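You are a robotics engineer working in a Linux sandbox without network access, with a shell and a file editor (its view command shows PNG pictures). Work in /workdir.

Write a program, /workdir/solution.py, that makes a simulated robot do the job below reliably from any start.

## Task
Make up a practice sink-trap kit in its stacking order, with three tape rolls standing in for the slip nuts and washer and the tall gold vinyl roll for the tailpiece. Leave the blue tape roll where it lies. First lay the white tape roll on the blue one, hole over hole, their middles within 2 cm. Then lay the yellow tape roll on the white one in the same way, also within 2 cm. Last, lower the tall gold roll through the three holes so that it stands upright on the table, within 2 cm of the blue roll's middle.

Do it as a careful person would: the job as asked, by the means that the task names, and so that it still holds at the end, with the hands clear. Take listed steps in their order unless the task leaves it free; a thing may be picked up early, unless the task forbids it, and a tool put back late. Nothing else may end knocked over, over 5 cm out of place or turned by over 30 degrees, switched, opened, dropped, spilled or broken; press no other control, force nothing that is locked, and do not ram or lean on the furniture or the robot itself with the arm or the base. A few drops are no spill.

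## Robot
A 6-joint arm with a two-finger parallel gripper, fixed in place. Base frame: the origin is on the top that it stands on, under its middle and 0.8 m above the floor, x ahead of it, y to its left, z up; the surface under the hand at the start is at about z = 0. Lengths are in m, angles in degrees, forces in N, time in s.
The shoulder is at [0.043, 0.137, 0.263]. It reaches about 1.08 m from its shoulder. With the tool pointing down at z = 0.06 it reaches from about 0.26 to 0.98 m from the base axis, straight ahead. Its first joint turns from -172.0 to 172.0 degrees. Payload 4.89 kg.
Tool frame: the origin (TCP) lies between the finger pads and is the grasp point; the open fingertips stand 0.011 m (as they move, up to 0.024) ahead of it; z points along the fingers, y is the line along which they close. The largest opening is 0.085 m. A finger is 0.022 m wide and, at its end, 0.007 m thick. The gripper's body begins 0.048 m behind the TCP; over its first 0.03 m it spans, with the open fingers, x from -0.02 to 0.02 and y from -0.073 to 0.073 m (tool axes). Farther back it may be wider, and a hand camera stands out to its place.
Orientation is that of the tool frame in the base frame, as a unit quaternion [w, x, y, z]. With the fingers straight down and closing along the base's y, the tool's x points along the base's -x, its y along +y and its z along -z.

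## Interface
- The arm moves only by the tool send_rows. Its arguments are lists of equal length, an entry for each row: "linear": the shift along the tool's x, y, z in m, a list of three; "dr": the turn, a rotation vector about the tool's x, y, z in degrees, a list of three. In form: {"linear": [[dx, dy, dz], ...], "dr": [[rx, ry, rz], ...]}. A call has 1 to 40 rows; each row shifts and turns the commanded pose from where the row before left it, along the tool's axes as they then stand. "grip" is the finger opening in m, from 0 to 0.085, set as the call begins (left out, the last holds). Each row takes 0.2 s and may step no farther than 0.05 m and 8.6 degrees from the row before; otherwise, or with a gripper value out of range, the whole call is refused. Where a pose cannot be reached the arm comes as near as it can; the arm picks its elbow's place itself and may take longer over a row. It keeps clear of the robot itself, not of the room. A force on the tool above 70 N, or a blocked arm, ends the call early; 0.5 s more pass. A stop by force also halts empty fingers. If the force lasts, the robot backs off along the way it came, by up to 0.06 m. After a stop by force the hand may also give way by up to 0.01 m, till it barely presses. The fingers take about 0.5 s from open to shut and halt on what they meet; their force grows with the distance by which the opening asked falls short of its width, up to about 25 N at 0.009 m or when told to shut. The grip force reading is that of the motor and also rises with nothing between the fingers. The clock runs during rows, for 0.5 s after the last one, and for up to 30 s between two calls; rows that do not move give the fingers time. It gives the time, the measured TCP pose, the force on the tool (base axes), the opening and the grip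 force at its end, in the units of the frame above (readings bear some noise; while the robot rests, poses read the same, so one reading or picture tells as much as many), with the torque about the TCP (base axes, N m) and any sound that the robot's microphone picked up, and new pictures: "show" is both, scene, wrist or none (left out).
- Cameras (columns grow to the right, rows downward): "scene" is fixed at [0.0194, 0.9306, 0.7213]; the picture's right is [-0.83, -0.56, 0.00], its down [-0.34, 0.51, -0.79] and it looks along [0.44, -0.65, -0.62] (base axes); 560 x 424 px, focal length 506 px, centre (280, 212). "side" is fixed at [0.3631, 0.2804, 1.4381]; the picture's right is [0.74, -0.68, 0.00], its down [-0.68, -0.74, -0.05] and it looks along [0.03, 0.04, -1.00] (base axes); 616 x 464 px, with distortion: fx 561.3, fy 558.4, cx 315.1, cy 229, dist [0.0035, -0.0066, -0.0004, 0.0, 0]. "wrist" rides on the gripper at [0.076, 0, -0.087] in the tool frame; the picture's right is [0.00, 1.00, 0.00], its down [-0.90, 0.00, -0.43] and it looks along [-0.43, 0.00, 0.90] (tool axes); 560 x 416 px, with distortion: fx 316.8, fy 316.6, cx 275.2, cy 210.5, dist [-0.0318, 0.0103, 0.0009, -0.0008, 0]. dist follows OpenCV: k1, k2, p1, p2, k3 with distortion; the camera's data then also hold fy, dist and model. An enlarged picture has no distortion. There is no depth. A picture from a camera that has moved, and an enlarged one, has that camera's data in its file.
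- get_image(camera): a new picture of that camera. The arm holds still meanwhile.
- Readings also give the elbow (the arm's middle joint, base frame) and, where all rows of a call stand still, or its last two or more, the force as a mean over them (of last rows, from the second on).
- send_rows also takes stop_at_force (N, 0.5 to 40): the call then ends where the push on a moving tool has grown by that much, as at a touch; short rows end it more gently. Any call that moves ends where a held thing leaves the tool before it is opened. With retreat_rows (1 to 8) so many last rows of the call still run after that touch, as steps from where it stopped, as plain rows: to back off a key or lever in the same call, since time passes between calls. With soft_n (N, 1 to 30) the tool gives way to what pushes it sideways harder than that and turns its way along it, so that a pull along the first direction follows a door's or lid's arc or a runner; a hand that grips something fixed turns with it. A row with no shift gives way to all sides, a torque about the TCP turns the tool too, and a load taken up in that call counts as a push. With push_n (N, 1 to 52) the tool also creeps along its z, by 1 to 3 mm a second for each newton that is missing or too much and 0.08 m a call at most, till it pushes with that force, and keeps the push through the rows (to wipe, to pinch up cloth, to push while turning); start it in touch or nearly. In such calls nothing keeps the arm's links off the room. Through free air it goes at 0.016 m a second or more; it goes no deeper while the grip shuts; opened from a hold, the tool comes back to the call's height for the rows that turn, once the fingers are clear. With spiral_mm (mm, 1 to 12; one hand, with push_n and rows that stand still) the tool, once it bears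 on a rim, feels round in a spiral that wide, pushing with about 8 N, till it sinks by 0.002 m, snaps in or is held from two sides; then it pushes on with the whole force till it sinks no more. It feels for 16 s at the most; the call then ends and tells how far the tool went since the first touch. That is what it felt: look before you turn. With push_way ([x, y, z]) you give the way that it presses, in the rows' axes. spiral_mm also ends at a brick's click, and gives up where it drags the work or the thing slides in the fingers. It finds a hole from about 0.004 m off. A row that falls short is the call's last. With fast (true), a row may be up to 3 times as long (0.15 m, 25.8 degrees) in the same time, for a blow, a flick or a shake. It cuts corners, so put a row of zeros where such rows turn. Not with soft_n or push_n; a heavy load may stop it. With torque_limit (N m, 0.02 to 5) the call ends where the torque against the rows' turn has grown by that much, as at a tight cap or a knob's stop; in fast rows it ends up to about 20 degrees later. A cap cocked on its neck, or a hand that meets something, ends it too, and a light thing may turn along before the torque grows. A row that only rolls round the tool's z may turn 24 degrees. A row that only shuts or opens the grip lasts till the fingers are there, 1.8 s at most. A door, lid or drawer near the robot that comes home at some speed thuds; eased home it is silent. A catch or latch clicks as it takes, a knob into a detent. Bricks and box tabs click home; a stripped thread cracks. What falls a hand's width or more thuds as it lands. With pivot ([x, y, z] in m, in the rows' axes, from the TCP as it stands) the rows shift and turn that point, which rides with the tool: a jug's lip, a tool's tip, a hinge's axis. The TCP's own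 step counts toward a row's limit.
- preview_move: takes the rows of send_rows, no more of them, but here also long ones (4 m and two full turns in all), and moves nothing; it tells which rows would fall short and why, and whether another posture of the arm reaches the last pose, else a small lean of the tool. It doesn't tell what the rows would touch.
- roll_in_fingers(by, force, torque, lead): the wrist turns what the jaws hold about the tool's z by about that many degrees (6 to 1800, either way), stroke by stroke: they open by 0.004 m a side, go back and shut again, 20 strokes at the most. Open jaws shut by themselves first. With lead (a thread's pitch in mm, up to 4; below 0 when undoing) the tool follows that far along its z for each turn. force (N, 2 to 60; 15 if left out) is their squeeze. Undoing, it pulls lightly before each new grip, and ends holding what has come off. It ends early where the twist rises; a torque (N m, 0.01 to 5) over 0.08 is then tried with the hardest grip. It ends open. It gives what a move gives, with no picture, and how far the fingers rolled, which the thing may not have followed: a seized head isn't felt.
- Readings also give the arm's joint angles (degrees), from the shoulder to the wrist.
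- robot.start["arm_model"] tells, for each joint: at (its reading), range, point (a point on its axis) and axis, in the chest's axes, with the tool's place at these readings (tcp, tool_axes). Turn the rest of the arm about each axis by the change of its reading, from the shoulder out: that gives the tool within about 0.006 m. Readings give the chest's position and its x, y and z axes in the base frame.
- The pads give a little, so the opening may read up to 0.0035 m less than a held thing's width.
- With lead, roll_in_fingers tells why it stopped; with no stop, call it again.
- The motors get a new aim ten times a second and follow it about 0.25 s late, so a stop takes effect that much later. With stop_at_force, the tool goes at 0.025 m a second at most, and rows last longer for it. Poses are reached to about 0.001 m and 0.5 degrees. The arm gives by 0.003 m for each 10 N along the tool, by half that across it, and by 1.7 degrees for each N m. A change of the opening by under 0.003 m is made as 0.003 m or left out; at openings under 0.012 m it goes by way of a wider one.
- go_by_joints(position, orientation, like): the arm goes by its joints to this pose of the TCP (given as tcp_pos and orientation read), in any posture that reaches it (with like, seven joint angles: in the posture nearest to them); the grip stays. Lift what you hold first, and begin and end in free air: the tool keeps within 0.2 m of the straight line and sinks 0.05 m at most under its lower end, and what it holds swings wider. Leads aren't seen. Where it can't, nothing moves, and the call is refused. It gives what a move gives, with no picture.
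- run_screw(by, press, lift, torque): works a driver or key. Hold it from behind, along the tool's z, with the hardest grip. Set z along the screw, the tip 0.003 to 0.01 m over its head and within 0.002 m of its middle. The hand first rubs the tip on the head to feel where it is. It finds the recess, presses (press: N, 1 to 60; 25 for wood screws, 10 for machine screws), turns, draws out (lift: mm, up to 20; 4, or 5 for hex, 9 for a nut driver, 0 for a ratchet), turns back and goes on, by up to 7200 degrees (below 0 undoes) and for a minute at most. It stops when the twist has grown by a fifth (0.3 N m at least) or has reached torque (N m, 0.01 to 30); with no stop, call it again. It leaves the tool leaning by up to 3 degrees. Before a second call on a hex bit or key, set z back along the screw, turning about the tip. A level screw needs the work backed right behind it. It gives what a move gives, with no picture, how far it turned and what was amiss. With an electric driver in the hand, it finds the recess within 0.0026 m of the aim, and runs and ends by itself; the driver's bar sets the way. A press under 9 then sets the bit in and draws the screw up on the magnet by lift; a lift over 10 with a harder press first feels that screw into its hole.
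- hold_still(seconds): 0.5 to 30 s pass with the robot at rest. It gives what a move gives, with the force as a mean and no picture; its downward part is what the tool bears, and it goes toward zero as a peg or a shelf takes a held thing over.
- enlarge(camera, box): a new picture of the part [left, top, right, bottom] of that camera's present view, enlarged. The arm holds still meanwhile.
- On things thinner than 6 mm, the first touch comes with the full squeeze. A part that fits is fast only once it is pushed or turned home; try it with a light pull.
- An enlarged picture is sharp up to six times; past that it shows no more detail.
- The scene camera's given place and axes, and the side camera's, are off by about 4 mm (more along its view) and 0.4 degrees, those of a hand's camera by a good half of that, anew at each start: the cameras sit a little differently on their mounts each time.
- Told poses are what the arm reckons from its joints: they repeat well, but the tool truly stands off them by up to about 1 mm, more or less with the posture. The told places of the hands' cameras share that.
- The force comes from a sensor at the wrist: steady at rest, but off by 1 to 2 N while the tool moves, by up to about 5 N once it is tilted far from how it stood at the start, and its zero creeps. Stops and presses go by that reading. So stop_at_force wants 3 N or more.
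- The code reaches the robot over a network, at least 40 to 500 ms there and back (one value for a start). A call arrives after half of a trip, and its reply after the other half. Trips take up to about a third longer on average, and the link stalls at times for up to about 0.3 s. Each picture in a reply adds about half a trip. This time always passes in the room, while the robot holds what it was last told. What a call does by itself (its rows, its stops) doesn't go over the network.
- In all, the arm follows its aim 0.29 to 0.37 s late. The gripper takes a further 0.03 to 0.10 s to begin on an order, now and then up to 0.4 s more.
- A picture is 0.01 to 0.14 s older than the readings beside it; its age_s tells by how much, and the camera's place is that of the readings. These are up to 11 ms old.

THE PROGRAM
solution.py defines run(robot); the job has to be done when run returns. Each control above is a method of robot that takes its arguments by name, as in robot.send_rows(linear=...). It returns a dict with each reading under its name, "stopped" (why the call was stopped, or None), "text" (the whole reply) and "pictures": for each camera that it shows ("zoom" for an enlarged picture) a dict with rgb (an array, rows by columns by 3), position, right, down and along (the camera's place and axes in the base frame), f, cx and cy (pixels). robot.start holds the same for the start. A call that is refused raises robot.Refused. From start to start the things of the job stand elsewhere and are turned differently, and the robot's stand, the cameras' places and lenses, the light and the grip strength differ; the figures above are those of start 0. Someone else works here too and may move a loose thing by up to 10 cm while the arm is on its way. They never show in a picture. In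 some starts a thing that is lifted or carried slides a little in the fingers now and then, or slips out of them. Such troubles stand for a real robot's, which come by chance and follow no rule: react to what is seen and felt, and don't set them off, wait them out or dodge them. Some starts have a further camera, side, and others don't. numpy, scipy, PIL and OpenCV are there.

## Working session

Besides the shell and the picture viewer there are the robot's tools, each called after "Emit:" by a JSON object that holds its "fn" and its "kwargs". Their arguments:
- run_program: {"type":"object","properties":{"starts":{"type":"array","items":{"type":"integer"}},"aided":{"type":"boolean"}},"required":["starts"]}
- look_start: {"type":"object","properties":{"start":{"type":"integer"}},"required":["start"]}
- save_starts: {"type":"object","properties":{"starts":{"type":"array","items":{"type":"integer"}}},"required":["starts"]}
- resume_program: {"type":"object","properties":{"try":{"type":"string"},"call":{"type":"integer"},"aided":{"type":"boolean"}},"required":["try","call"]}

Start 0 reads:
time_s: 0.0
tcp_pos: [0.4744, 0.1863, 0.358]
orientation: [0.0, 0.0, 1.0, 0.0]
force: [0.0, 0.0, 0.0]
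torque: [0.0, 0.0, 0.0]
finger_gap: 0.0853
grip_force: 0.0
joint angles: [7.0, -6.6, 0.0, 109.1, 102.6, 90.0, 7.0]
elbow: [0.0108, 0.001, 0.6849]
chest position: [0.0001, 0.0002, 0.2627]
chest axes: [[1.0, 0.0, 0.0], [0.0, 1.0, 0.0], [0.0, 0.0, 1.0]]
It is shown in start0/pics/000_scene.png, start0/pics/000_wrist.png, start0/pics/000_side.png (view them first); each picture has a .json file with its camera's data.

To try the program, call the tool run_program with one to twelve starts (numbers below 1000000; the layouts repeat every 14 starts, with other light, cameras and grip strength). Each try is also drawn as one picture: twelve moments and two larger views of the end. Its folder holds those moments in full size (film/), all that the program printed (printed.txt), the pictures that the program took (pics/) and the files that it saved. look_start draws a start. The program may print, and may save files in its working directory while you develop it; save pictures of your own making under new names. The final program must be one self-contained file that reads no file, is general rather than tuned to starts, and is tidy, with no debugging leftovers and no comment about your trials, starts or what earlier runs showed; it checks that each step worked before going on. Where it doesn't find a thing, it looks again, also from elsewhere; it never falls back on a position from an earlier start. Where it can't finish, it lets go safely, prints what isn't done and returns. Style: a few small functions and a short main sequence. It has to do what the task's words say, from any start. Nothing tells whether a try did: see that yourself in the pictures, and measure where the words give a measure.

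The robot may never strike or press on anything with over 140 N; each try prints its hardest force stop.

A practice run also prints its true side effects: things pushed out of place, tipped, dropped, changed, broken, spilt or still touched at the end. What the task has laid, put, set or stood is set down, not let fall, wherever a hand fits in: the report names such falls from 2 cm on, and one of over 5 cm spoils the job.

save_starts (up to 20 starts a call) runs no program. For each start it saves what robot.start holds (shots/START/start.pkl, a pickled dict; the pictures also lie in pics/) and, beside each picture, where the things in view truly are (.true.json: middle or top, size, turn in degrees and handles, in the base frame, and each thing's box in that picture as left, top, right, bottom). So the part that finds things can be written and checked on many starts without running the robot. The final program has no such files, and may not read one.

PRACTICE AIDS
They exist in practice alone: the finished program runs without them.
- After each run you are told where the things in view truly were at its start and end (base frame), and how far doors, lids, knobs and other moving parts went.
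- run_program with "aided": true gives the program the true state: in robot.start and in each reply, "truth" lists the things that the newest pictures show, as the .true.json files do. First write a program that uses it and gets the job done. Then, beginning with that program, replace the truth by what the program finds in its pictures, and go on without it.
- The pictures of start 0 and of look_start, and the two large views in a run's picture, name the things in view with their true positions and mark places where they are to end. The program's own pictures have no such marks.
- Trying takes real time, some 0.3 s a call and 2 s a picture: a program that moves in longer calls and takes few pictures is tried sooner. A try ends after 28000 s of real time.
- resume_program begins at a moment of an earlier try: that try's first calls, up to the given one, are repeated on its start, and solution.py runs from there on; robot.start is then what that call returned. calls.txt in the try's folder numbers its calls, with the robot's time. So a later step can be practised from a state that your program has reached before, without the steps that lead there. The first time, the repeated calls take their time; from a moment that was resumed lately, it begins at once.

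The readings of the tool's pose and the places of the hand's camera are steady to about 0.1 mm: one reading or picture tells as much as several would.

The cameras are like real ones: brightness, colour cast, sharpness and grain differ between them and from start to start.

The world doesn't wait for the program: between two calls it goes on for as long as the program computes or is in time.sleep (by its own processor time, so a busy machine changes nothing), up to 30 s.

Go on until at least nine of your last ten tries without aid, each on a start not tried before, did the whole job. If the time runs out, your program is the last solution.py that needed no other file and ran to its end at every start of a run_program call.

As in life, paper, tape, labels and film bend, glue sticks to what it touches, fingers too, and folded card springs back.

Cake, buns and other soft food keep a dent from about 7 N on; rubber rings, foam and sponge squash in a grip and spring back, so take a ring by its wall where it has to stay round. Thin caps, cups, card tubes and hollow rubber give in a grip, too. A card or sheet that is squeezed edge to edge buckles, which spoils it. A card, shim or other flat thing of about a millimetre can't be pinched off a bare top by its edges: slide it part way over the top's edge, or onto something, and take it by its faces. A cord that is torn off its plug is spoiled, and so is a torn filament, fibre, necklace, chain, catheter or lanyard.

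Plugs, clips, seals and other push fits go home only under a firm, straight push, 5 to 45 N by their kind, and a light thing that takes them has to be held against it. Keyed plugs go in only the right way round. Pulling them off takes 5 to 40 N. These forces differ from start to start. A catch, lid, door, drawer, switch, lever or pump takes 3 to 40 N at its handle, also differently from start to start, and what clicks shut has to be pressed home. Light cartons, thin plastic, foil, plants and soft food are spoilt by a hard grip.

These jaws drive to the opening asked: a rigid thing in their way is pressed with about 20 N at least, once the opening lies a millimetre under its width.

```bash
cd /workdir; ls -laR . | head -50; cat start0/pics/*.json
```

```text
.:
total 16
drwxr-xr-x  4 agent agent 4096 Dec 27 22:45 .
drwxr-xr-x 22 root  root  4096 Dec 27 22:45 ..
drwxr-xr-x  2 agent agent 4096 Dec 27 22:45 pics
drwxr-xr-x  3 agent agent 4096 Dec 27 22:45 start0

./pics:
total 8
drwxr-xr-x 2 agent agent 4096 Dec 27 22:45 .
drwxr-xr-x 4 agent agent 4096 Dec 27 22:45 ..

./start0:
total 12
drwxr-xr-x 3 agent agent 4096 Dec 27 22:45 .
drwxr-xr-x 4 agent agent 4096 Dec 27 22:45 ..
drwxr-xr-x 2 agent agent 4096 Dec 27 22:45 pics

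./start0/pics:
total 1068
drwxr-xr-x 2 agent agent   4096 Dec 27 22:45 .
drwxr-xr-x 3 agent agent   4096 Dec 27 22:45 ..
-rw-r--r-- 1 agent agent    197 Jan  1  1970 000_scene.json
-rw-r--r-- 1 agent agent 365234 Jan  1  1970 000_scene.png
-rw-r--r-- 1 agent agent    273 Jan  1  1970 000_side.json
-rw-r--r-- 1 agent agent 353571 Jan  1  1970 000_side.png
-rw-r--r-- 1 agent agent    272 Jan  1  1970 000_wrist.json
-rw-r--r-- 1 agent agent 344282 Jan  1  1970 000_wrist.png
{"position": [0.0194, 0.9306, 0.7213], "right": [-0.83, -0.5578, 0.0], "down": [-0.3439, 0.5118, -0.7873], "along": [0.4391, -0.6535, -0.6166], "f": 505.9, "cx": 280.0, "cy": 212.0, "age_s": 0.067}{"position": [0.3631, 0.2804, 1.4381], "right": [0.7364, -0.6765, 0.0], "down": [-0.6757, -0.7355, -0.0495], "along": [0.0335, 0.0365, -0.9988], "f": 561.3, "cx": 315.1, "cy": 229.0, "fy": 558.4, "dist": [0.0035, -0.0066, -0.0004, 0.0, 0], "model": "radial", "age_s": 0.08}{"position": [0.4002, 0.1867, 0.4445], "right": [0.0004, 1.0, 0.0], "down": [0.9025, -0.0004, 0.4306], "along": [0.4306, -0.0002, -0.9025], "f": 316.8, "cx": 275.2, "cy": 210.5, "fy": 316.6, "dist": [-0.0318, 0.0103, 0.0009, -0.0008, 0], "model": "radial", "age_s": 0.023}
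```

View /workdir/start0/pics/000_scene.png

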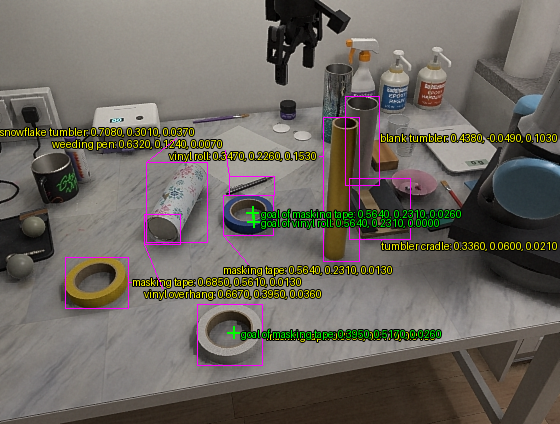

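View /workdir/start0/pics/000_wrist.png

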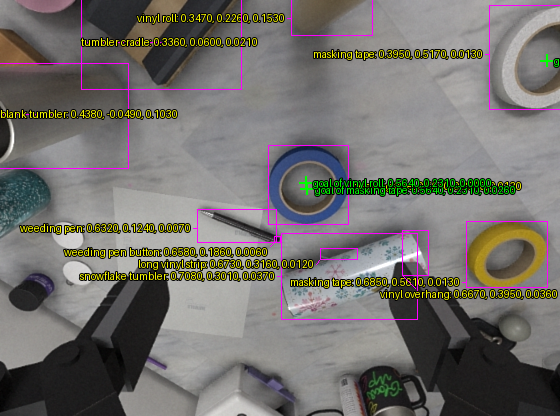

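View /workdir/start0/pics/000_side.png

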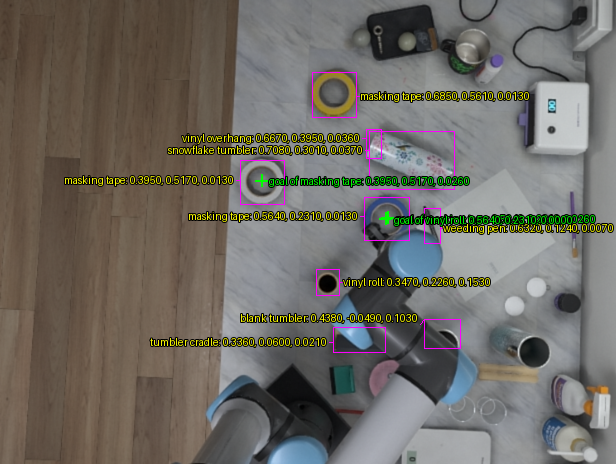

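Emit:
{"fn": "save_starts", "kwargs": {"starts": [0,1,2,3,4,5,6,7,8,9,10,11,12,13,14,15,16,17,18,19]}}

```text
shots/0: start.pkl, pics/000_scene.true.json, pics/000_wrist.true.json, pics/000_side.true.json
shots/1: start.pkl, pics/000_scene.true.json, pics/000_wrist.true.json, pics/000_side.true.json
shots/2: start.pkl, pics/000_scene.true.json, pics/000_wrist.true.json, pics/000_side.true.json
shots/3: start.pkl, pics/000_scene.true.json, pics/000_wrist.true.json, pics/000_side.true.json
shots/4: start.pkl, pics/000_scene.true.json, pics/000_wrist.true.json, pics/000_side.true.json
shots/5: start.pkl, pics/000_scene.true.json, pics/000_wrist.true.json, pics/000_side.true.json
shots/6: start.pkl, pics/000_scene.true.json, pics/000_wrist.true.json, pics/000_side.true.json
shots/7: start.pkl, pics/000_scene.true.json, pics/000_wrist.true.json, pics/000_side.true.json
shots/8: start.pkl, pics/000_scene.true.json, pics/000_wrist.true.json, pics/000_side.true.json
shots/9: start.pkl, pics/000_scene.true.json, pics/000_wrist.true.json, pics/000_side.true.json
shots/10: start.pkl, pics/000_scene.true.json, pics/000_wrist.true.json, pics/000_side.true.json
shots/11: start.pkl, pics/000_scene.true.json, pics/000_wrist.true.json, pics/000_side.true.json
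shots/12: start.pkl, pics/000_scene.true.json, pics/000_wrist.true.json, pics/000_side.true.json
shots/13: start.pkl, pics/000_scene.true.json, pics/000_wrist.true.json, pics/000_side.true.json
shots/14: start.pkl, pics/000_scene.true.json, pics/000_wrist.true.json, pics/000_side.true.json
shots/15: start.pkl, pics/000_scene.true.json, pics/000_wrist.true.json, pics/000_side.true.json
shots/16: start.pkl, pics/000_scene.true.json, pics/000_wrist.true.json, pics/000_side.true.json
shots/17: start.pkl, pics/000_scene.true.json, pics/000_wrist.true.json, pics/000_side.true.json
shots/18: start.pkl, pics/000_scene.true.json, pics/000_wrist.true.json, pics/000_side.true.json
shots/19: start.pkl, pics/000_scene.true.json, pics/000_wrist.true.json, pics/000_side.true.json
```

```bash
cd /workdir; ls shots/0/pics; cat shots/0/pics/000_scene.true.json; echo; python3 -c "
import pickle
s=pickle.load(open('shots/0/start.pkl','rb'))
for k,v in s.items():
    if k=='pictures':
        for c,p in v.items(): print(c,{a:(b if a!='rgb' else b.shape) for a,b in p.items()})
    else: print(k,repr(v))
"; nproc; python3 -c "import cv2,scipy,numpy;print(cv2.__version__,scipy.__version__,numpy.__version__)"; pip list 2>/dev/null
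```

```text
000_scene.json
000_scene.png
000_scene.true.json
000_side.json
000_side.png
000_side.true.json
000_wrist.json
000_wrist.png
000_wrist.true.json
{"time_s": 0.0, "things": [{"name": "masking tape", "centre": [0.395, 0.517, 0.013], "size": [0.112, 0.112, 0.025], "yaw": 106.0, "tilt": 0, "foot_top_z": [0.0, 0.025], "box": [197, 304, 262, 365]}, {"name": "masking tape", "centre": [0.564, 0.231, 0.013], "size": [0.112, 0.112, 0.025], "yaw": -135.0, "tilt": 0, "foot_top_z": [0.0, 0.025], "box": [223, 195, 273, 235]}, {"name": "masking tape", "centre": [0.685, 0.561, 0.013], "size": [0.112, 0.112, 0.025], "yaw": 128.0, "tilt": 0, "foot_top_z": [0.0, 0.025], "box": [65, 257, 128, 308]}, {"name": "vinyl roll", "centre": [0.347, 0.226, 0.153], "size": [0.045, 0.045, 0.305], "yaw": 33.0, "tilt": 0, "foot_top_z": [0.0, 0.305], "box": [323, 117, 359, 261]}, {"name": "craft table", "top": [0.693, 0.297, 0.0], "size": [1.64, 0.86], "yaw": -135.0}, {"name": "blank tumbler", "centre": [0.438, -0.049, 0.103], "size": [0.074, 0.074, 0.205], "yaw": -135.0, "tilt": 0, "foot_top_z": [0.0, 0.205], "box": [345, 96, 379, 185]}, {"name": "weeding pen", "centre": [0.632, 0.124, 0.007], "size": [0.012, 0.016, 0.128], "yaw": -24.0, "tilt": 90, "foot_top_z": [-0.002, 0.017], "box": [229, 176, 274, 195]}, {"name": "tumbler cradle", "centre": [0.336, 0.06, 0.021], "size": [0.11, 0.16, 0.042], "yaw": -135.0, "tilt": 0, "foot_top_z": [0.0, 0.042], "box": [349, 178, 410, 239]}, {"name": "weeding pen button", "centre": [0.658, 0.186, 0.006], "handles": [[0.66, 0.191, 0.006]], "moves": "slides", "axis": [-0.4, -0.92, 0.0], "now": -0.0, "shut_open": [0.0, 0.005]}, {"name": "snowflake tumbler", "centre": [0.708, 0.301, 0.037], "size": [0.074, 0.074, 0.205], "yaw": -156.0, "tilt": 90, "foot_top_z":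 [0.0, 0.075], "box": [146, 162, 207, 242]}, {"name": "long vinyl strip", "centre": [0.673, 0.316, 0.012], "corners": [[0.679, 0.254, 0.027], [0.667, 0.379, 0.001], [0.661, 0.378, 0.002], [0.677, 0.255, 0.021]], "top_z": 0.027, "own_corners": [[0.682, 0.266, 0.027], [0.661, 0.378, 0.002], [0.667, 0.379, 0.001], [0.683, 0.266, 0.021]], "lies_open": 1.0}, {"name": "vinyl overhang", "centre": [0.667, 0.395, 0.036], "corners": [[0.702, 0.405, 0.037], [0.699, 0.414, 0.037], [0.631, 0.385, 0.038], [0.635, 0.376, 0.038]], "top_z": 0.074, "own_corners": [[0.664, 0.399, 0.0], [0.664, 0.399, 0.0], [0.668, 0.391, 0.0], [0.668, 0.391, 0.0]], "lies_open": 0.39, "box": [144, 214, 180, 244]}]}
stopped None
text 'time_s: 0.0\ntcp_pos: [0.4744, 0.1863, 0.358]\norientation: [0.0, 0.0, 1.0, 0.0]\nforce: [0.0, 0.0, 0.0]\ntorque: [0.0, 0.0, 0.0]\nfinger_gap: 0.0853\ngrip_force: 0.0\njoint angles: [7.0, -6.6, 0.0, 109.1, 102.6, 90.0, 7.0]\nelbow: [0.0108, 0.001, 0.6849]\nchest position: [0.0001, 0.0002, 0.2627]\nchest axes: [[1.0, 0.0, 0.0], [0.0, 1.0, 0.0], [0.0, 0.0, 1.0]]'
time_s 0.0
tcp_pos [0.4744, 0.1863, 0.358]
orientation [0.0, 0.0, 1.0, 0.0]
force [0.0, 0.0, 0.0]
torque [0.0, 0.0, 0.0]
finger_gap 0.0853
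grip_force 0.0
joint angles [7.0, -6.6, 0.0, 109.1, 102.6, 90.0, 7.0]
elbow [0.0108, 0.001, 0.6849]
chest position [0.0001, 0.0002, 0.2627]
chest axes [[1.0, 0.0, 0.0], [0.0, 1.0, 0.0], [0.0, 0.0, 1.0]]
scene {'position': array([0.0194, 0.9306, 0.7213]), 'right': array([-0.83  , -0.5578,  0.    ]), 'down': array([-0.3439,  0.5118, -0.7873]), 'along': array([ 0.4391, -0.6535, -0.6166]), 'f': 505.9, 'cx': 280.0, 'cy': 212.0, 'age_s': 0.067, 'rgb': (424, 560, 3)}
wrist {'position': array([0.4002, 0.1867, 0.4445]), 'right': array([4.e-04, 1.e+00, 0.e+00]), 'down': array([ 9.025e-01, -4.000e-04,  4.306e-01]), 'along': array([ 4.306e-01, -2.000e-04, -9.025e-01]), 'f': 316.8, 'cx': 275.2, 'cy': 210.5, 'fy': 316.6, 'dist': array([-0.0318,  0.0103,  0.0009, -0.0008,  0.    ]), 'model': 'radial', 'age_s': 0.023, 'rgb': (416, 560, 3)}
side {'position': array([0.3631, 0.2804, 1.4381]), 'right': array([ 0.7364, -0.6765,  0.    ]), 'down': array([-0.6757, -0.7355, -0.0495]), 'along': array([ 0.0335,  0.0365, -0.9988]), 'f': 561.3, 'cx': 315.1, 'cy': 229.0, 'fy': 558.4, 'dist': array([ 0.0035, -0.0066, -0.0004,  0.    ,  0.    ]), 'model': 'radial', 'age_s': 0.08, 'rgb': (464, 616, 3)}
arm_model {'at': [7.02, -6.57, 0.0, 109.13, 102.57, 89.97, 7.01], 'range': [[-170.0, 170.0], [-95.0, 112.0], [0.0, 0.0], [2.0, 164.0], [-66.0, 273.0], [-170.0, 170.0], [-175.0, 175.0]], 'point': [[0.06, 0.0, 0.0], [0.0431, 0.137, 0.0], [0.0431, 0.137, 0.0], [0.0109, 0.001, 0.4222], [0.3906, 0.0478, 0.337], [0.3751, 0.1738, 0.337], [0.4744, 0.1861, 0.2371]], 'axis': [[0.0, 0.0, 1.0], [-0.1223, 0.9925, 0.0], [0.0, 0.0, 0.0], [-0.1223, 0.9925, 0.0], [0.1223, -0.9925, 0.0], [-0.9925, -0.1223, -0.0002], [0.0002, 0.0005, -1.0]], 'slides': [False, False, False, False, False, False, False], 'tcp': [0.4744, 0.1862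, 0.095], 'tool_axes': [[-1.0, -0.0003, -0.0002], [-0.0003, 1.0, 0.0005], [0.0002, 0.0005, -1.0]]}
2
4.12.0 1.16.1 2.3.5
```

```bash
cd /workdir; mkdir -p tmp; cat > tmp/mont.py <<'E'
import pickle,cv2,numpy as np,sys
def mont(ims,n):
    h=max(i.shape[0] for i in ims); w=max(i.shape[1] for i in ims)
    o=np.zeros((h*((len(ims)+n-1)//n),w*n,3),np.uint8)
    for k,i in enumerate(ims): o[k//n*h:k//n*h+i.shape[0],k%n*w:k%n*w+i.shape[1]]=i
    return o
if __name__=='__main__':
  for cam in ['scene','wrist','side']:
    for nm,r in (('a',range(0,9)),('b',range(9,18))):
        ims=[]
        for s in r:
            p=pickle.load(open(f'shots/{s}/start.pkl','rb'))['pictures']
            if cam not in p: continue
            i=p[cam]['rgb'][:,:,::-1].copy(); cv2.putText(i,str(s),(5,25),0,0.9,(0,255,0),2); ims.append(i)
        cv2.imwrite(f'tmp/{cam}_{nm}.png',mont(ims,3))
E
python3 tmp/mont.py
```

```text
(no output)
```

View /workdir/tmp/scene_a.png

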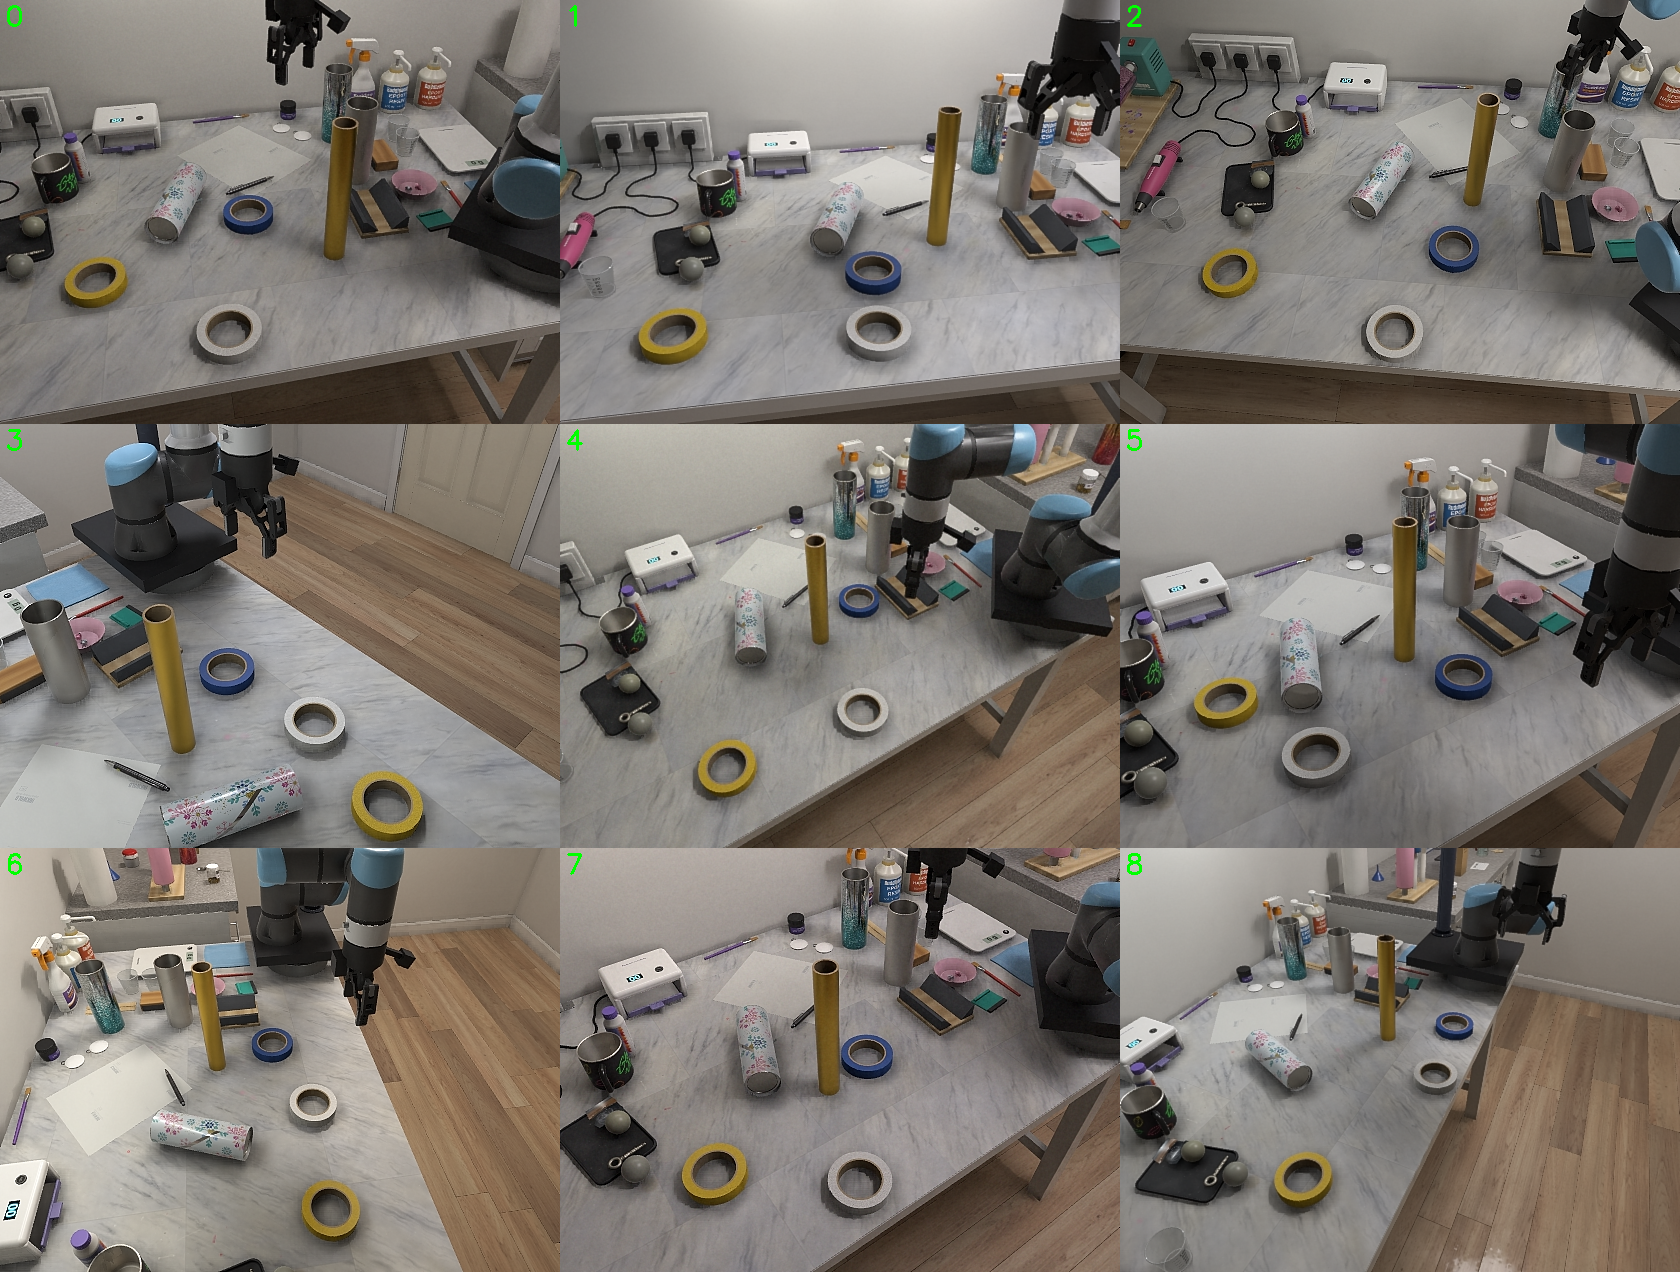

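View /workdir/tmp/scene_b.png

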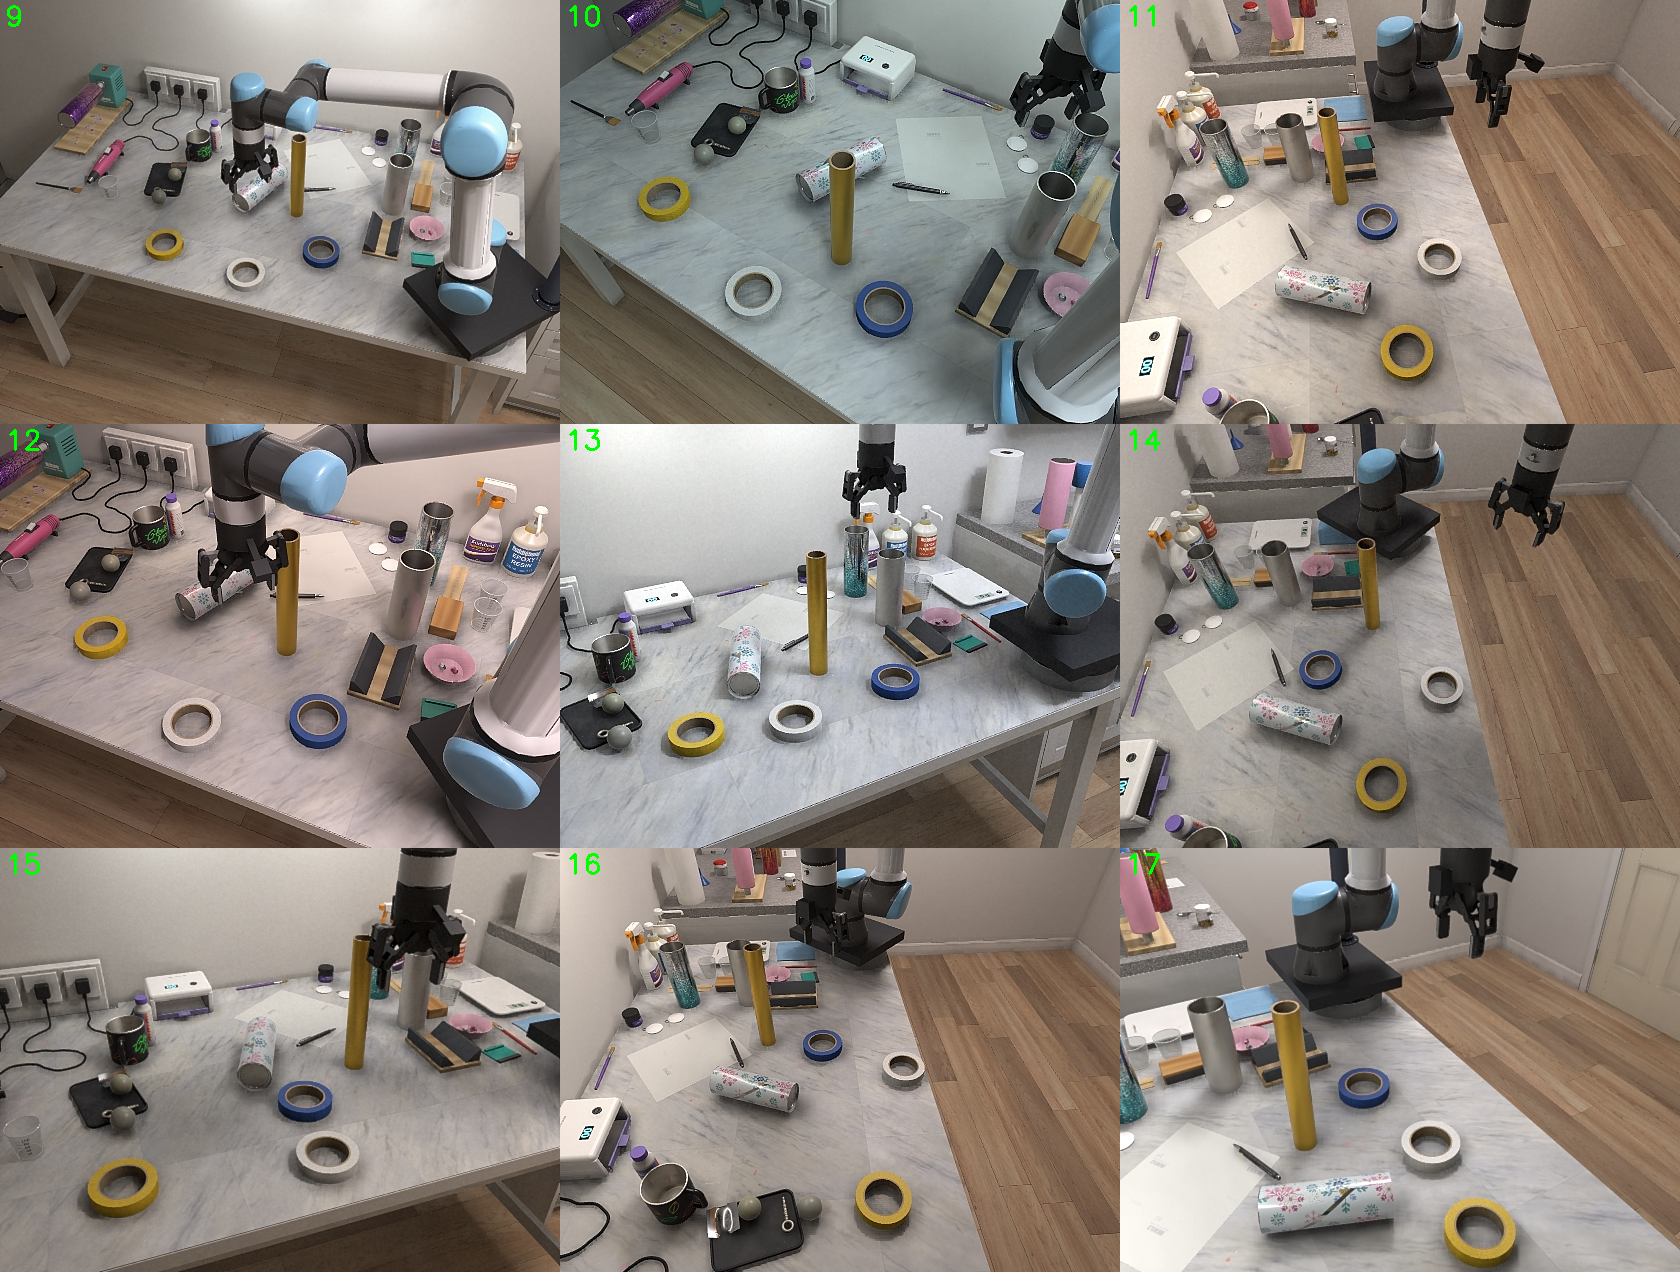

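View /workdir/tmp/wrist_a.png

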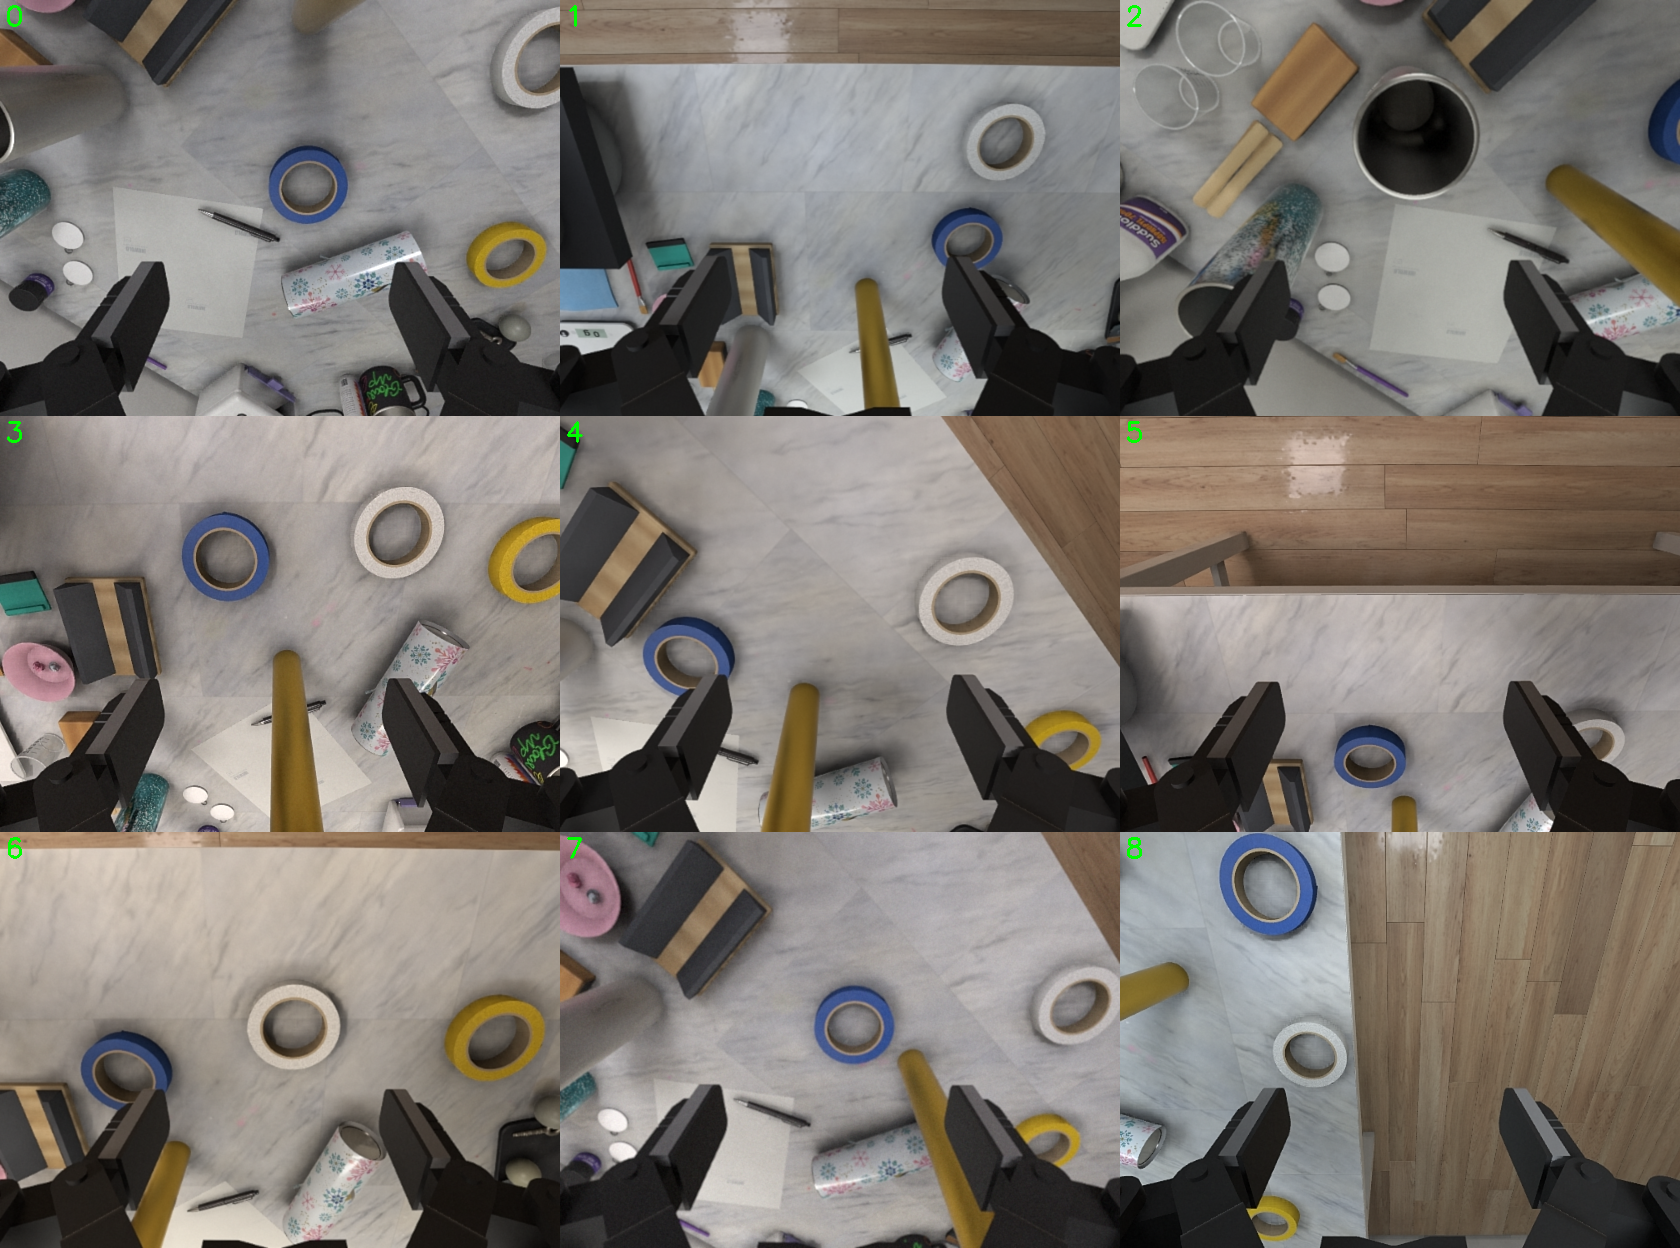

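```bash
cd /workdir; python3 -c "
import pickle,json,glob,numpy as np
for s in range(20):
    st=pickle.load(open(f'shots/{s}/start.pkl','rb'))
    T={}
    for f in glob.glob(f'shots/{s}/pics/*.true.json'):
        for t in json.load(open(f))['things']:
            T[(t['name'],tuple(t.get('centre',t.get('top'))))]=t
    print(s,st['tcp_pos'],st['orientation'],st['joint angles'],list(st['pictures']),st['pictures']['scene']['position'],st['pictures']['scene']['f'],st['pictures']['wrist']['f'])
    if s<15:
      print('    ',' | '.join(f'{k[0]} {list(k[1])}'+(str(t['size']) if k[0] in('vinyl roll',) else '') for k,t in sorted(T.items()) if 'size' in t and 'pen' not in k[0]))
    print('   ',{tuple(t['size']) for k,t in T.items() if k[0] in ('masking tape','vinyl roll')})
"
```

```text
0 [0.4744, 0.1863, 0.358] [0.0, 0.0, 1.0, 0.0] [7.0, -6.6, 0.0, 109.1, 102.6, 90.0, 7.0] ['scene', 'wrist', 'side'] [0.0194 0.9306 0.7213] 505.9 316.8
     blank tumbler [0.438, -0.049, 0.103] | craft table [0.693, 0.297, 0.0] | masking tape [0.395, 0.517, 0.013] | masking tape [0.564, 0.231, 0.013] | masking tape [0.685, 0.561, 0.013] | snowflake tumbler [0.708, 0.301, 0.037] | tumbler cradle [0.336, 0.06, 0.021] | vinyl roll [0.347, 0.226, 0.153][0.045, 0.045, 0.305]
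    {(0.045, 0.045, 0.305), (0.112, 0.112, 0.025)}
1 [-0.0461, 0.4459, 0.388] [0.001, 0.001, 1.0, 0.0] [86.4, -6.7, 0.0, 104.8, 98.1, 90.0, 86.5] ['scene', 'wrist', 'side'] [-0.7008  0.8512  0.6712] 537.9 316.8
     masking tape [-0.016, 0.692, 0.013] | masking tape [0.026, 1.043, 0.013] | masking tape [0.154, 0.669, 0.013] | vinyl roll [0.265, 0.504, 0.153][0.045, 0.045, 0.305]
    {(0.045, 0.045, 0.305), (0.112, 0.112, 0.025)}
2 [0.5081, -0.0958, 0.2976] [0.0, 0.0, 1.0, 0.0] [-29.1, -3.4, 0.0, 115.5, 112.2, 90.0, -29.1] ['scene', 'wrist', 'side'] [0.0849 0.7573 0.9123] 483.5 316.8
     blank tumbler [0.474, -0.085, 0.103] | craft table [0.728, 0.262, 0.0] | cured tumbler [0.612, -0.23, 0.103] | key ring blank [0.696, -0.189, 0.002] | masking tape [0.418, 0.499, 0.013] | masking tape [0.49, 0.267, 0.013] | masking tape [0.758, 0.682, 0.013] | mixing cup [0.414, -0.265, 0.031] | mixing cup [0.463, -0.322, 0.031] | sanding block [0.456, -0.194, 0.015] | scrap dish [0.329, -0.11, 0.015] | stir stick [0.569, -0.293, 0.003] | tumbler cradle [0.371, 0.025, 0.021] | vinyl roll [0.573, 0.122, 0.153][0.045, 0.045, 0.305] | vinyl wad [0.319, -0.12, 0.011] | vinyl wad [0.337, -0.102, 0.01]
    {(0.045, 0.045, 0.305), (0.112, 0.112, 0.025)}
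3 [0.1156, 0.4663, 0.3428] [0.0, 0.001, 1.0, 0.0] [66.6, -3.8, 0.0, 108.9, 105.1, 90.0, 66.7] ['scene', 'wrist', 'side'] [0.577  1.0367 0.7814] 525.7 316.8
     craft table [0.33, 0.65, 0.0] | masking tape [0.106, 0.622, 0.013] | masking tape [0.138, 0.403, 0.013] | masking tape [0.141, 0.819, 0.013] | snowflake tumbler [0.338, 0.663, 0.037] | tumbler cradle [0.245, 0.23, 0.021] | vinyl roll [0.307, 0.485, 0.153][0.045, 0.045, 0.305]
    {(0.045, 0.045, 0.305), (0.112, 0.112, 0.025)}
4 [0.3502, 0.2826, 0.2867] [0.001, -0.003, 1.0, -0.002] [25.0, -10.7, 0.0, 123.5, 112.8, 90.2, 24.7] ['scene', 'wrist', 'side'] [0.3352 0.9545 0.8465] 433.5 316.8
     blank tumbler [0.474, -0.085, 0.103] | craft table [0.728, 0.262, 0.0] | masking tape [0.411, 0.436, 0.013] | masking tape [0.494, 0.087, 0.013] | masking tape [0.649, 0.629, 0.013] | tumbler cradle [0.371, 0.025, 0.021] | vinyl roll [0.564, 0.236, 0.153][0.045, 0.045, 0.305] | vinyl squeegee [0.24, -0.029, 0.006]
    {(0.045, 0.045, 0.305), (0.112, 0.112, 0.025)}
5 [-0.1776, 0.4878, 0.2916] [0.0, 0.0, 1.0, 0.0] [101.7, 8.6, 0.0, 103.8, 112.4, 90.0, 101.7] ['scene', 'wrist', 'side'] [-0.471   0.9912  0.7239] 546.3 316.8
     craft table [0.33, 0.7, 0.0] | masking tape [0.119, 0.782, 0.013] | masking tape [0.15, 0.448, 0.013] | masking tape [0.329, 0.867, 0.013] | vinyl roll [0.281, 0.503, 0.153][0.045, 0.045, 0.305]
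    {(0.045, 0.045, 0.305), (0.112, 0.112, 0.025)}
6 [-0.0009, 0.6283, 0.2872] [0.0, 0.0, 1.0, 0.0] [83.3, 20.4, 0.0, 89.3, 109.7, 90.0, 83.3] ['scene', 'wrist', 'side'] [0.24   1.2499 0.8016] 413.5 316.8
     masking tape [0.074, 0.652, 0.013] | masking tape [0.092, 0.911, 0.013] | masking tape [0.143, 0.431, 0.013] | snowflake tumbler [0.338, 0.713, 0.037] | vinyl roll [0.296, 0.473, 0.153][0.045, 0.045, 0.305]
    {(0.045, 0.045, 0.305), (0.112, 0.112, 0.025)}
7 [0.4081, 0.1987, 0.3453] [0.0, 0.0, 1.0, 0.0] [10.2, -14.2, 0.0, 117.1, 102.9, 90.0, 10.2] ['scene', 'wrist', 'side'] [0.4218 1.0004 0.8043] 504.9 316.8
     blank tumbler [0.474, -0.085, 0.103] | craft table [0.728, 0.262, 0.0] | masking tape [0.475, 0.535, 0.013] | masking tape [0.508, 0.224, 0.013] | masking tape [0.731, 0.563, 0.013] | tumbler cradle [0.371, 0.025, 0.021] | vinyl roll [0.574, 0.317, 0.153][0.045, 0.045, 0.305] | vinyl squeegee [0.24, -0.029, 0.006]
    {(0.045, 0.045, 0.305), (0.112, 0.112, 0.025)}
8 [0.4297, 0.1868, 0.3577] [0.0, 0.001, 1.0, 0.0] [7.9, -12.5, 0.0, 114.0, 101.5, 90.0, 8.1] ['scene', 'wrist', 'side'] [1.329  0.2947 0.7312] 408.7 316.8
     craft table [0.7, -0.33, 0.0] | masking tape [0.346, 0.03, 0.013] | masking tape [0.579, 0.057, 0.013] | masking tape [0.976, -0.075, 0.013] | vinyl roll [0.463, -0.135, 0.153][0.045, 0.045, 0.305]
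    {(0.045, 0.045, 0.305), (0.112, 0.112, 0.025)}
9 [0.42, 0.4567, 0.3746] [0.0, -0.001, 1.0, 0.0] [38.4, 10.7, 0.0, 88.6, 99.3, 90.0, 38.4] ['scene', 'wrist', 'side'] [-0.5779  0.9267  1.3402] 582.5 316.8
     craft table [0.728, 0.262, 0.0] | masking tape [0.41, 0.232, 0.013] | masking tape [0.438, 0.474, 0.013] | masking tape [0.665, 0.642, 0.013] | vinyl roll [0.607, 0.206, 0.153][0.045, 0.045, 0.305]
    {(0.045, 0.045, 0.305), (0.112, 0.112, 0.025)}
10 [0.5369, -0.0494, 0.3297] [0.001, -0.001, 1.0, -0.001] [-22.1, -2.0, 0.0, 109.2, 107.3, 90.0, -22.2] ['scene', 'wrist', 'side'] [-0.0442  0.4404  0.9408] 514.2 316.8
     blank tumbler [0.474, -0.085, 0.103] | craft table [0.728, 0.262, 0.0] | cured tumbler [0.612, -0.23, 0.103] | key ring blank [0.696, -0.189, 0.002] | masking tape [0.384, 0.258, 0.013] | masking tape [0.471, 0.506, 0.013] | masking tape [0.754, 0.681, 0.013] | mixing cup [0.414, -0.265, 0.031] | sanding block [0.456, -0.194, 0.015] | scrap dish [0.329, -0.11, 0.015] | tumbler cradle [0.371, 0.025, 0.021] | vinyl roll [0.527, 0.314, 0.153][0.045, 0.045, 0.305] | vinyl wad [0.337, -0.102, 0.01]
    {(0.045, 0.045, 0.305), (0.112, 0.112, 0.025)}
11 [-0.0641, 0.5177, 0.3549] [0.0, 0.0, 1.0, 0.001] [88.9, 4.5, 0.0, 98.8, 103.4, 90.0, 88.9] ['scene', 'wrist', 'side'] [0.2307 1.1808 0.8355] 381.7 316.8
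     craft table [0.33, 0.7, 0.0] | masking tape [0.044, 0.656, 0.013] | masking tape [0.166, 0.881, 0.013] | masking tape [0.187, 0.509, 0.013] | vinyl roll [0.282, 0.4, 0.153][0.045, 0.045, 0.305]
    {(0.045, 0.045, 0.305), (0.112, 0.112, 0.025)}
12 [0.3958, 0.3349, 0.2848] [0.0, -0.001, 1.0, 0.0] [28.5, -0.3, 0.0, 114.6, 114.2, 90.0, 28.5] ['scene', 'wrist', 'side'] [-0.2262  0.5255  0.8456] 511.9 316.8
     blank tumbler [0.438, -0.049, 0.103] | craft table [0.693, 0.297, 0.0] | masking tape [0.275, 0.241, 0.013] | masking tape [0.36, 0.47, 0.013] | masking tape [0.667, 0.596, 0.013] | snowflake tumbler [0.708, 0.301, 0.037] | tumbler cradle [0.336, 0.06, 0.021] | vinyl roll [0.485, 0.219, 0.153][0.045, 0.045, 0.305]
    {(0.045, 0.045, 0.305), (0.112, 0.112, 0.025)}
13 [0.263, 0.4122, 0.3823] [0.001, 0.0, 1.0, 0.0] [46.9, -6.5, 0.0, 105.5, 99.0, 90.0, 46.8] ['scene', 'wrist', 'side'] [-0.8108  1.051   0.7997] 582.5 316.8
     blank tumbler [0.395, 0.275, 0.103] | masking tape [0.098, 0.687, 0.013] | masking tape [0.124, 0.422, 0.013] | masking tape [0.152, 0.886, 0.013] | tumbler cradle [0.245, 0.28, 0.021] | vinyl roll [0.264, 0.554, 0.153][0.045, 0.045, 0.305] | vinyl wad [0.311, 0.166, 0.01]
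    {(0.045, 0.045, 0.305), (0.112, 0.112, 0.025)}
14 [0.1875, 0.5204, 0.3904] [0.0, 0.0, 1.0, 0.0] [61.7, 4.1, 0.0, 93.9, 98.0, 90.0, 61.8] ['scene', 'wrist', 'side'] [0.8443 0.7465 0.8764] 369.6 316.8
     craft table [0.693, 0.297, 0.0] | masking tape [0.395, 0.517, 0.013] | masking tape [0.564, 0.231, 0.013] | masking tape [0.685, 0.561, 0.013] | vinyl roll [0.347, 0.226, 0.153][0.045, 0.045, 0.305]
    {(0.045, 0.045, 0.305), (0.112, 0.112, 0.025)}
15 [-0.004, 0.5622, 0.3282] [0.0, 0.0, 1.0, 0.0] [82.8, 10.0, 0.0, 96.5, 106.5, 90.0, 82.8] ['scene', 'wrist', 'side'] [-0.6616  1.0038  0.6586] 525.3 316.8
    {(0.045, 0.045, 0.305), (0.112, 0.112, 0.025)}
16 [0.4675, 0.2584, 0.3155] [0.0, 0.0, 1.0, 0.0] [16.2, -0.8, 0.0, 110.3, 109.4, 90.0, 16.2] ['scene', 'wrist', 'side'] [1.1124 0.8785 0.7747] 393.0 316.8
    {(0.045, 0.045, 0.305), (0.112, 0.112, 0.025)}
17 [0.0266, 0.5548, 0.3851] [0.0, 0.001, 1.0, 0.001] [79.5, 6.9, 0.0, 91.6, 98.6, 90.0, 79.6] ['scene', 'wrist', 'side'] [0.4943 1.1657 0.6945] 488.8 316.8
    {(0.045, 0.045, 0.305), (0.112, 0.112, 0.025)}
18 [0.4082, 0.2206, 0.3297] [-0.001, 0.0, 1.0, 0.0] [13.4, -11.8, 0.0, 117.7, 105.8, 90.0, 13.4] ['scene', 'wrist', 'side'] [0.3162 1.0979 0.6506] 455.9 316.8
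    {(0.045, 0.045, 0.305), (0.112, 0.112, 0.025)}
19 [0.4289, 0.3716, 0.2921] [-0.001, 0.0, 1.0, 0.0] [30.4, 6.1, 0.0, 106.6, 112.6, 90.0, 30.4] ['scene', 'wrist', 'side'] [-0.6797  1.2735  1.3481] 582.5 316.8
    {(0.045, 0.045, 0.305), (0.112, 0.112, 0.025)}
```

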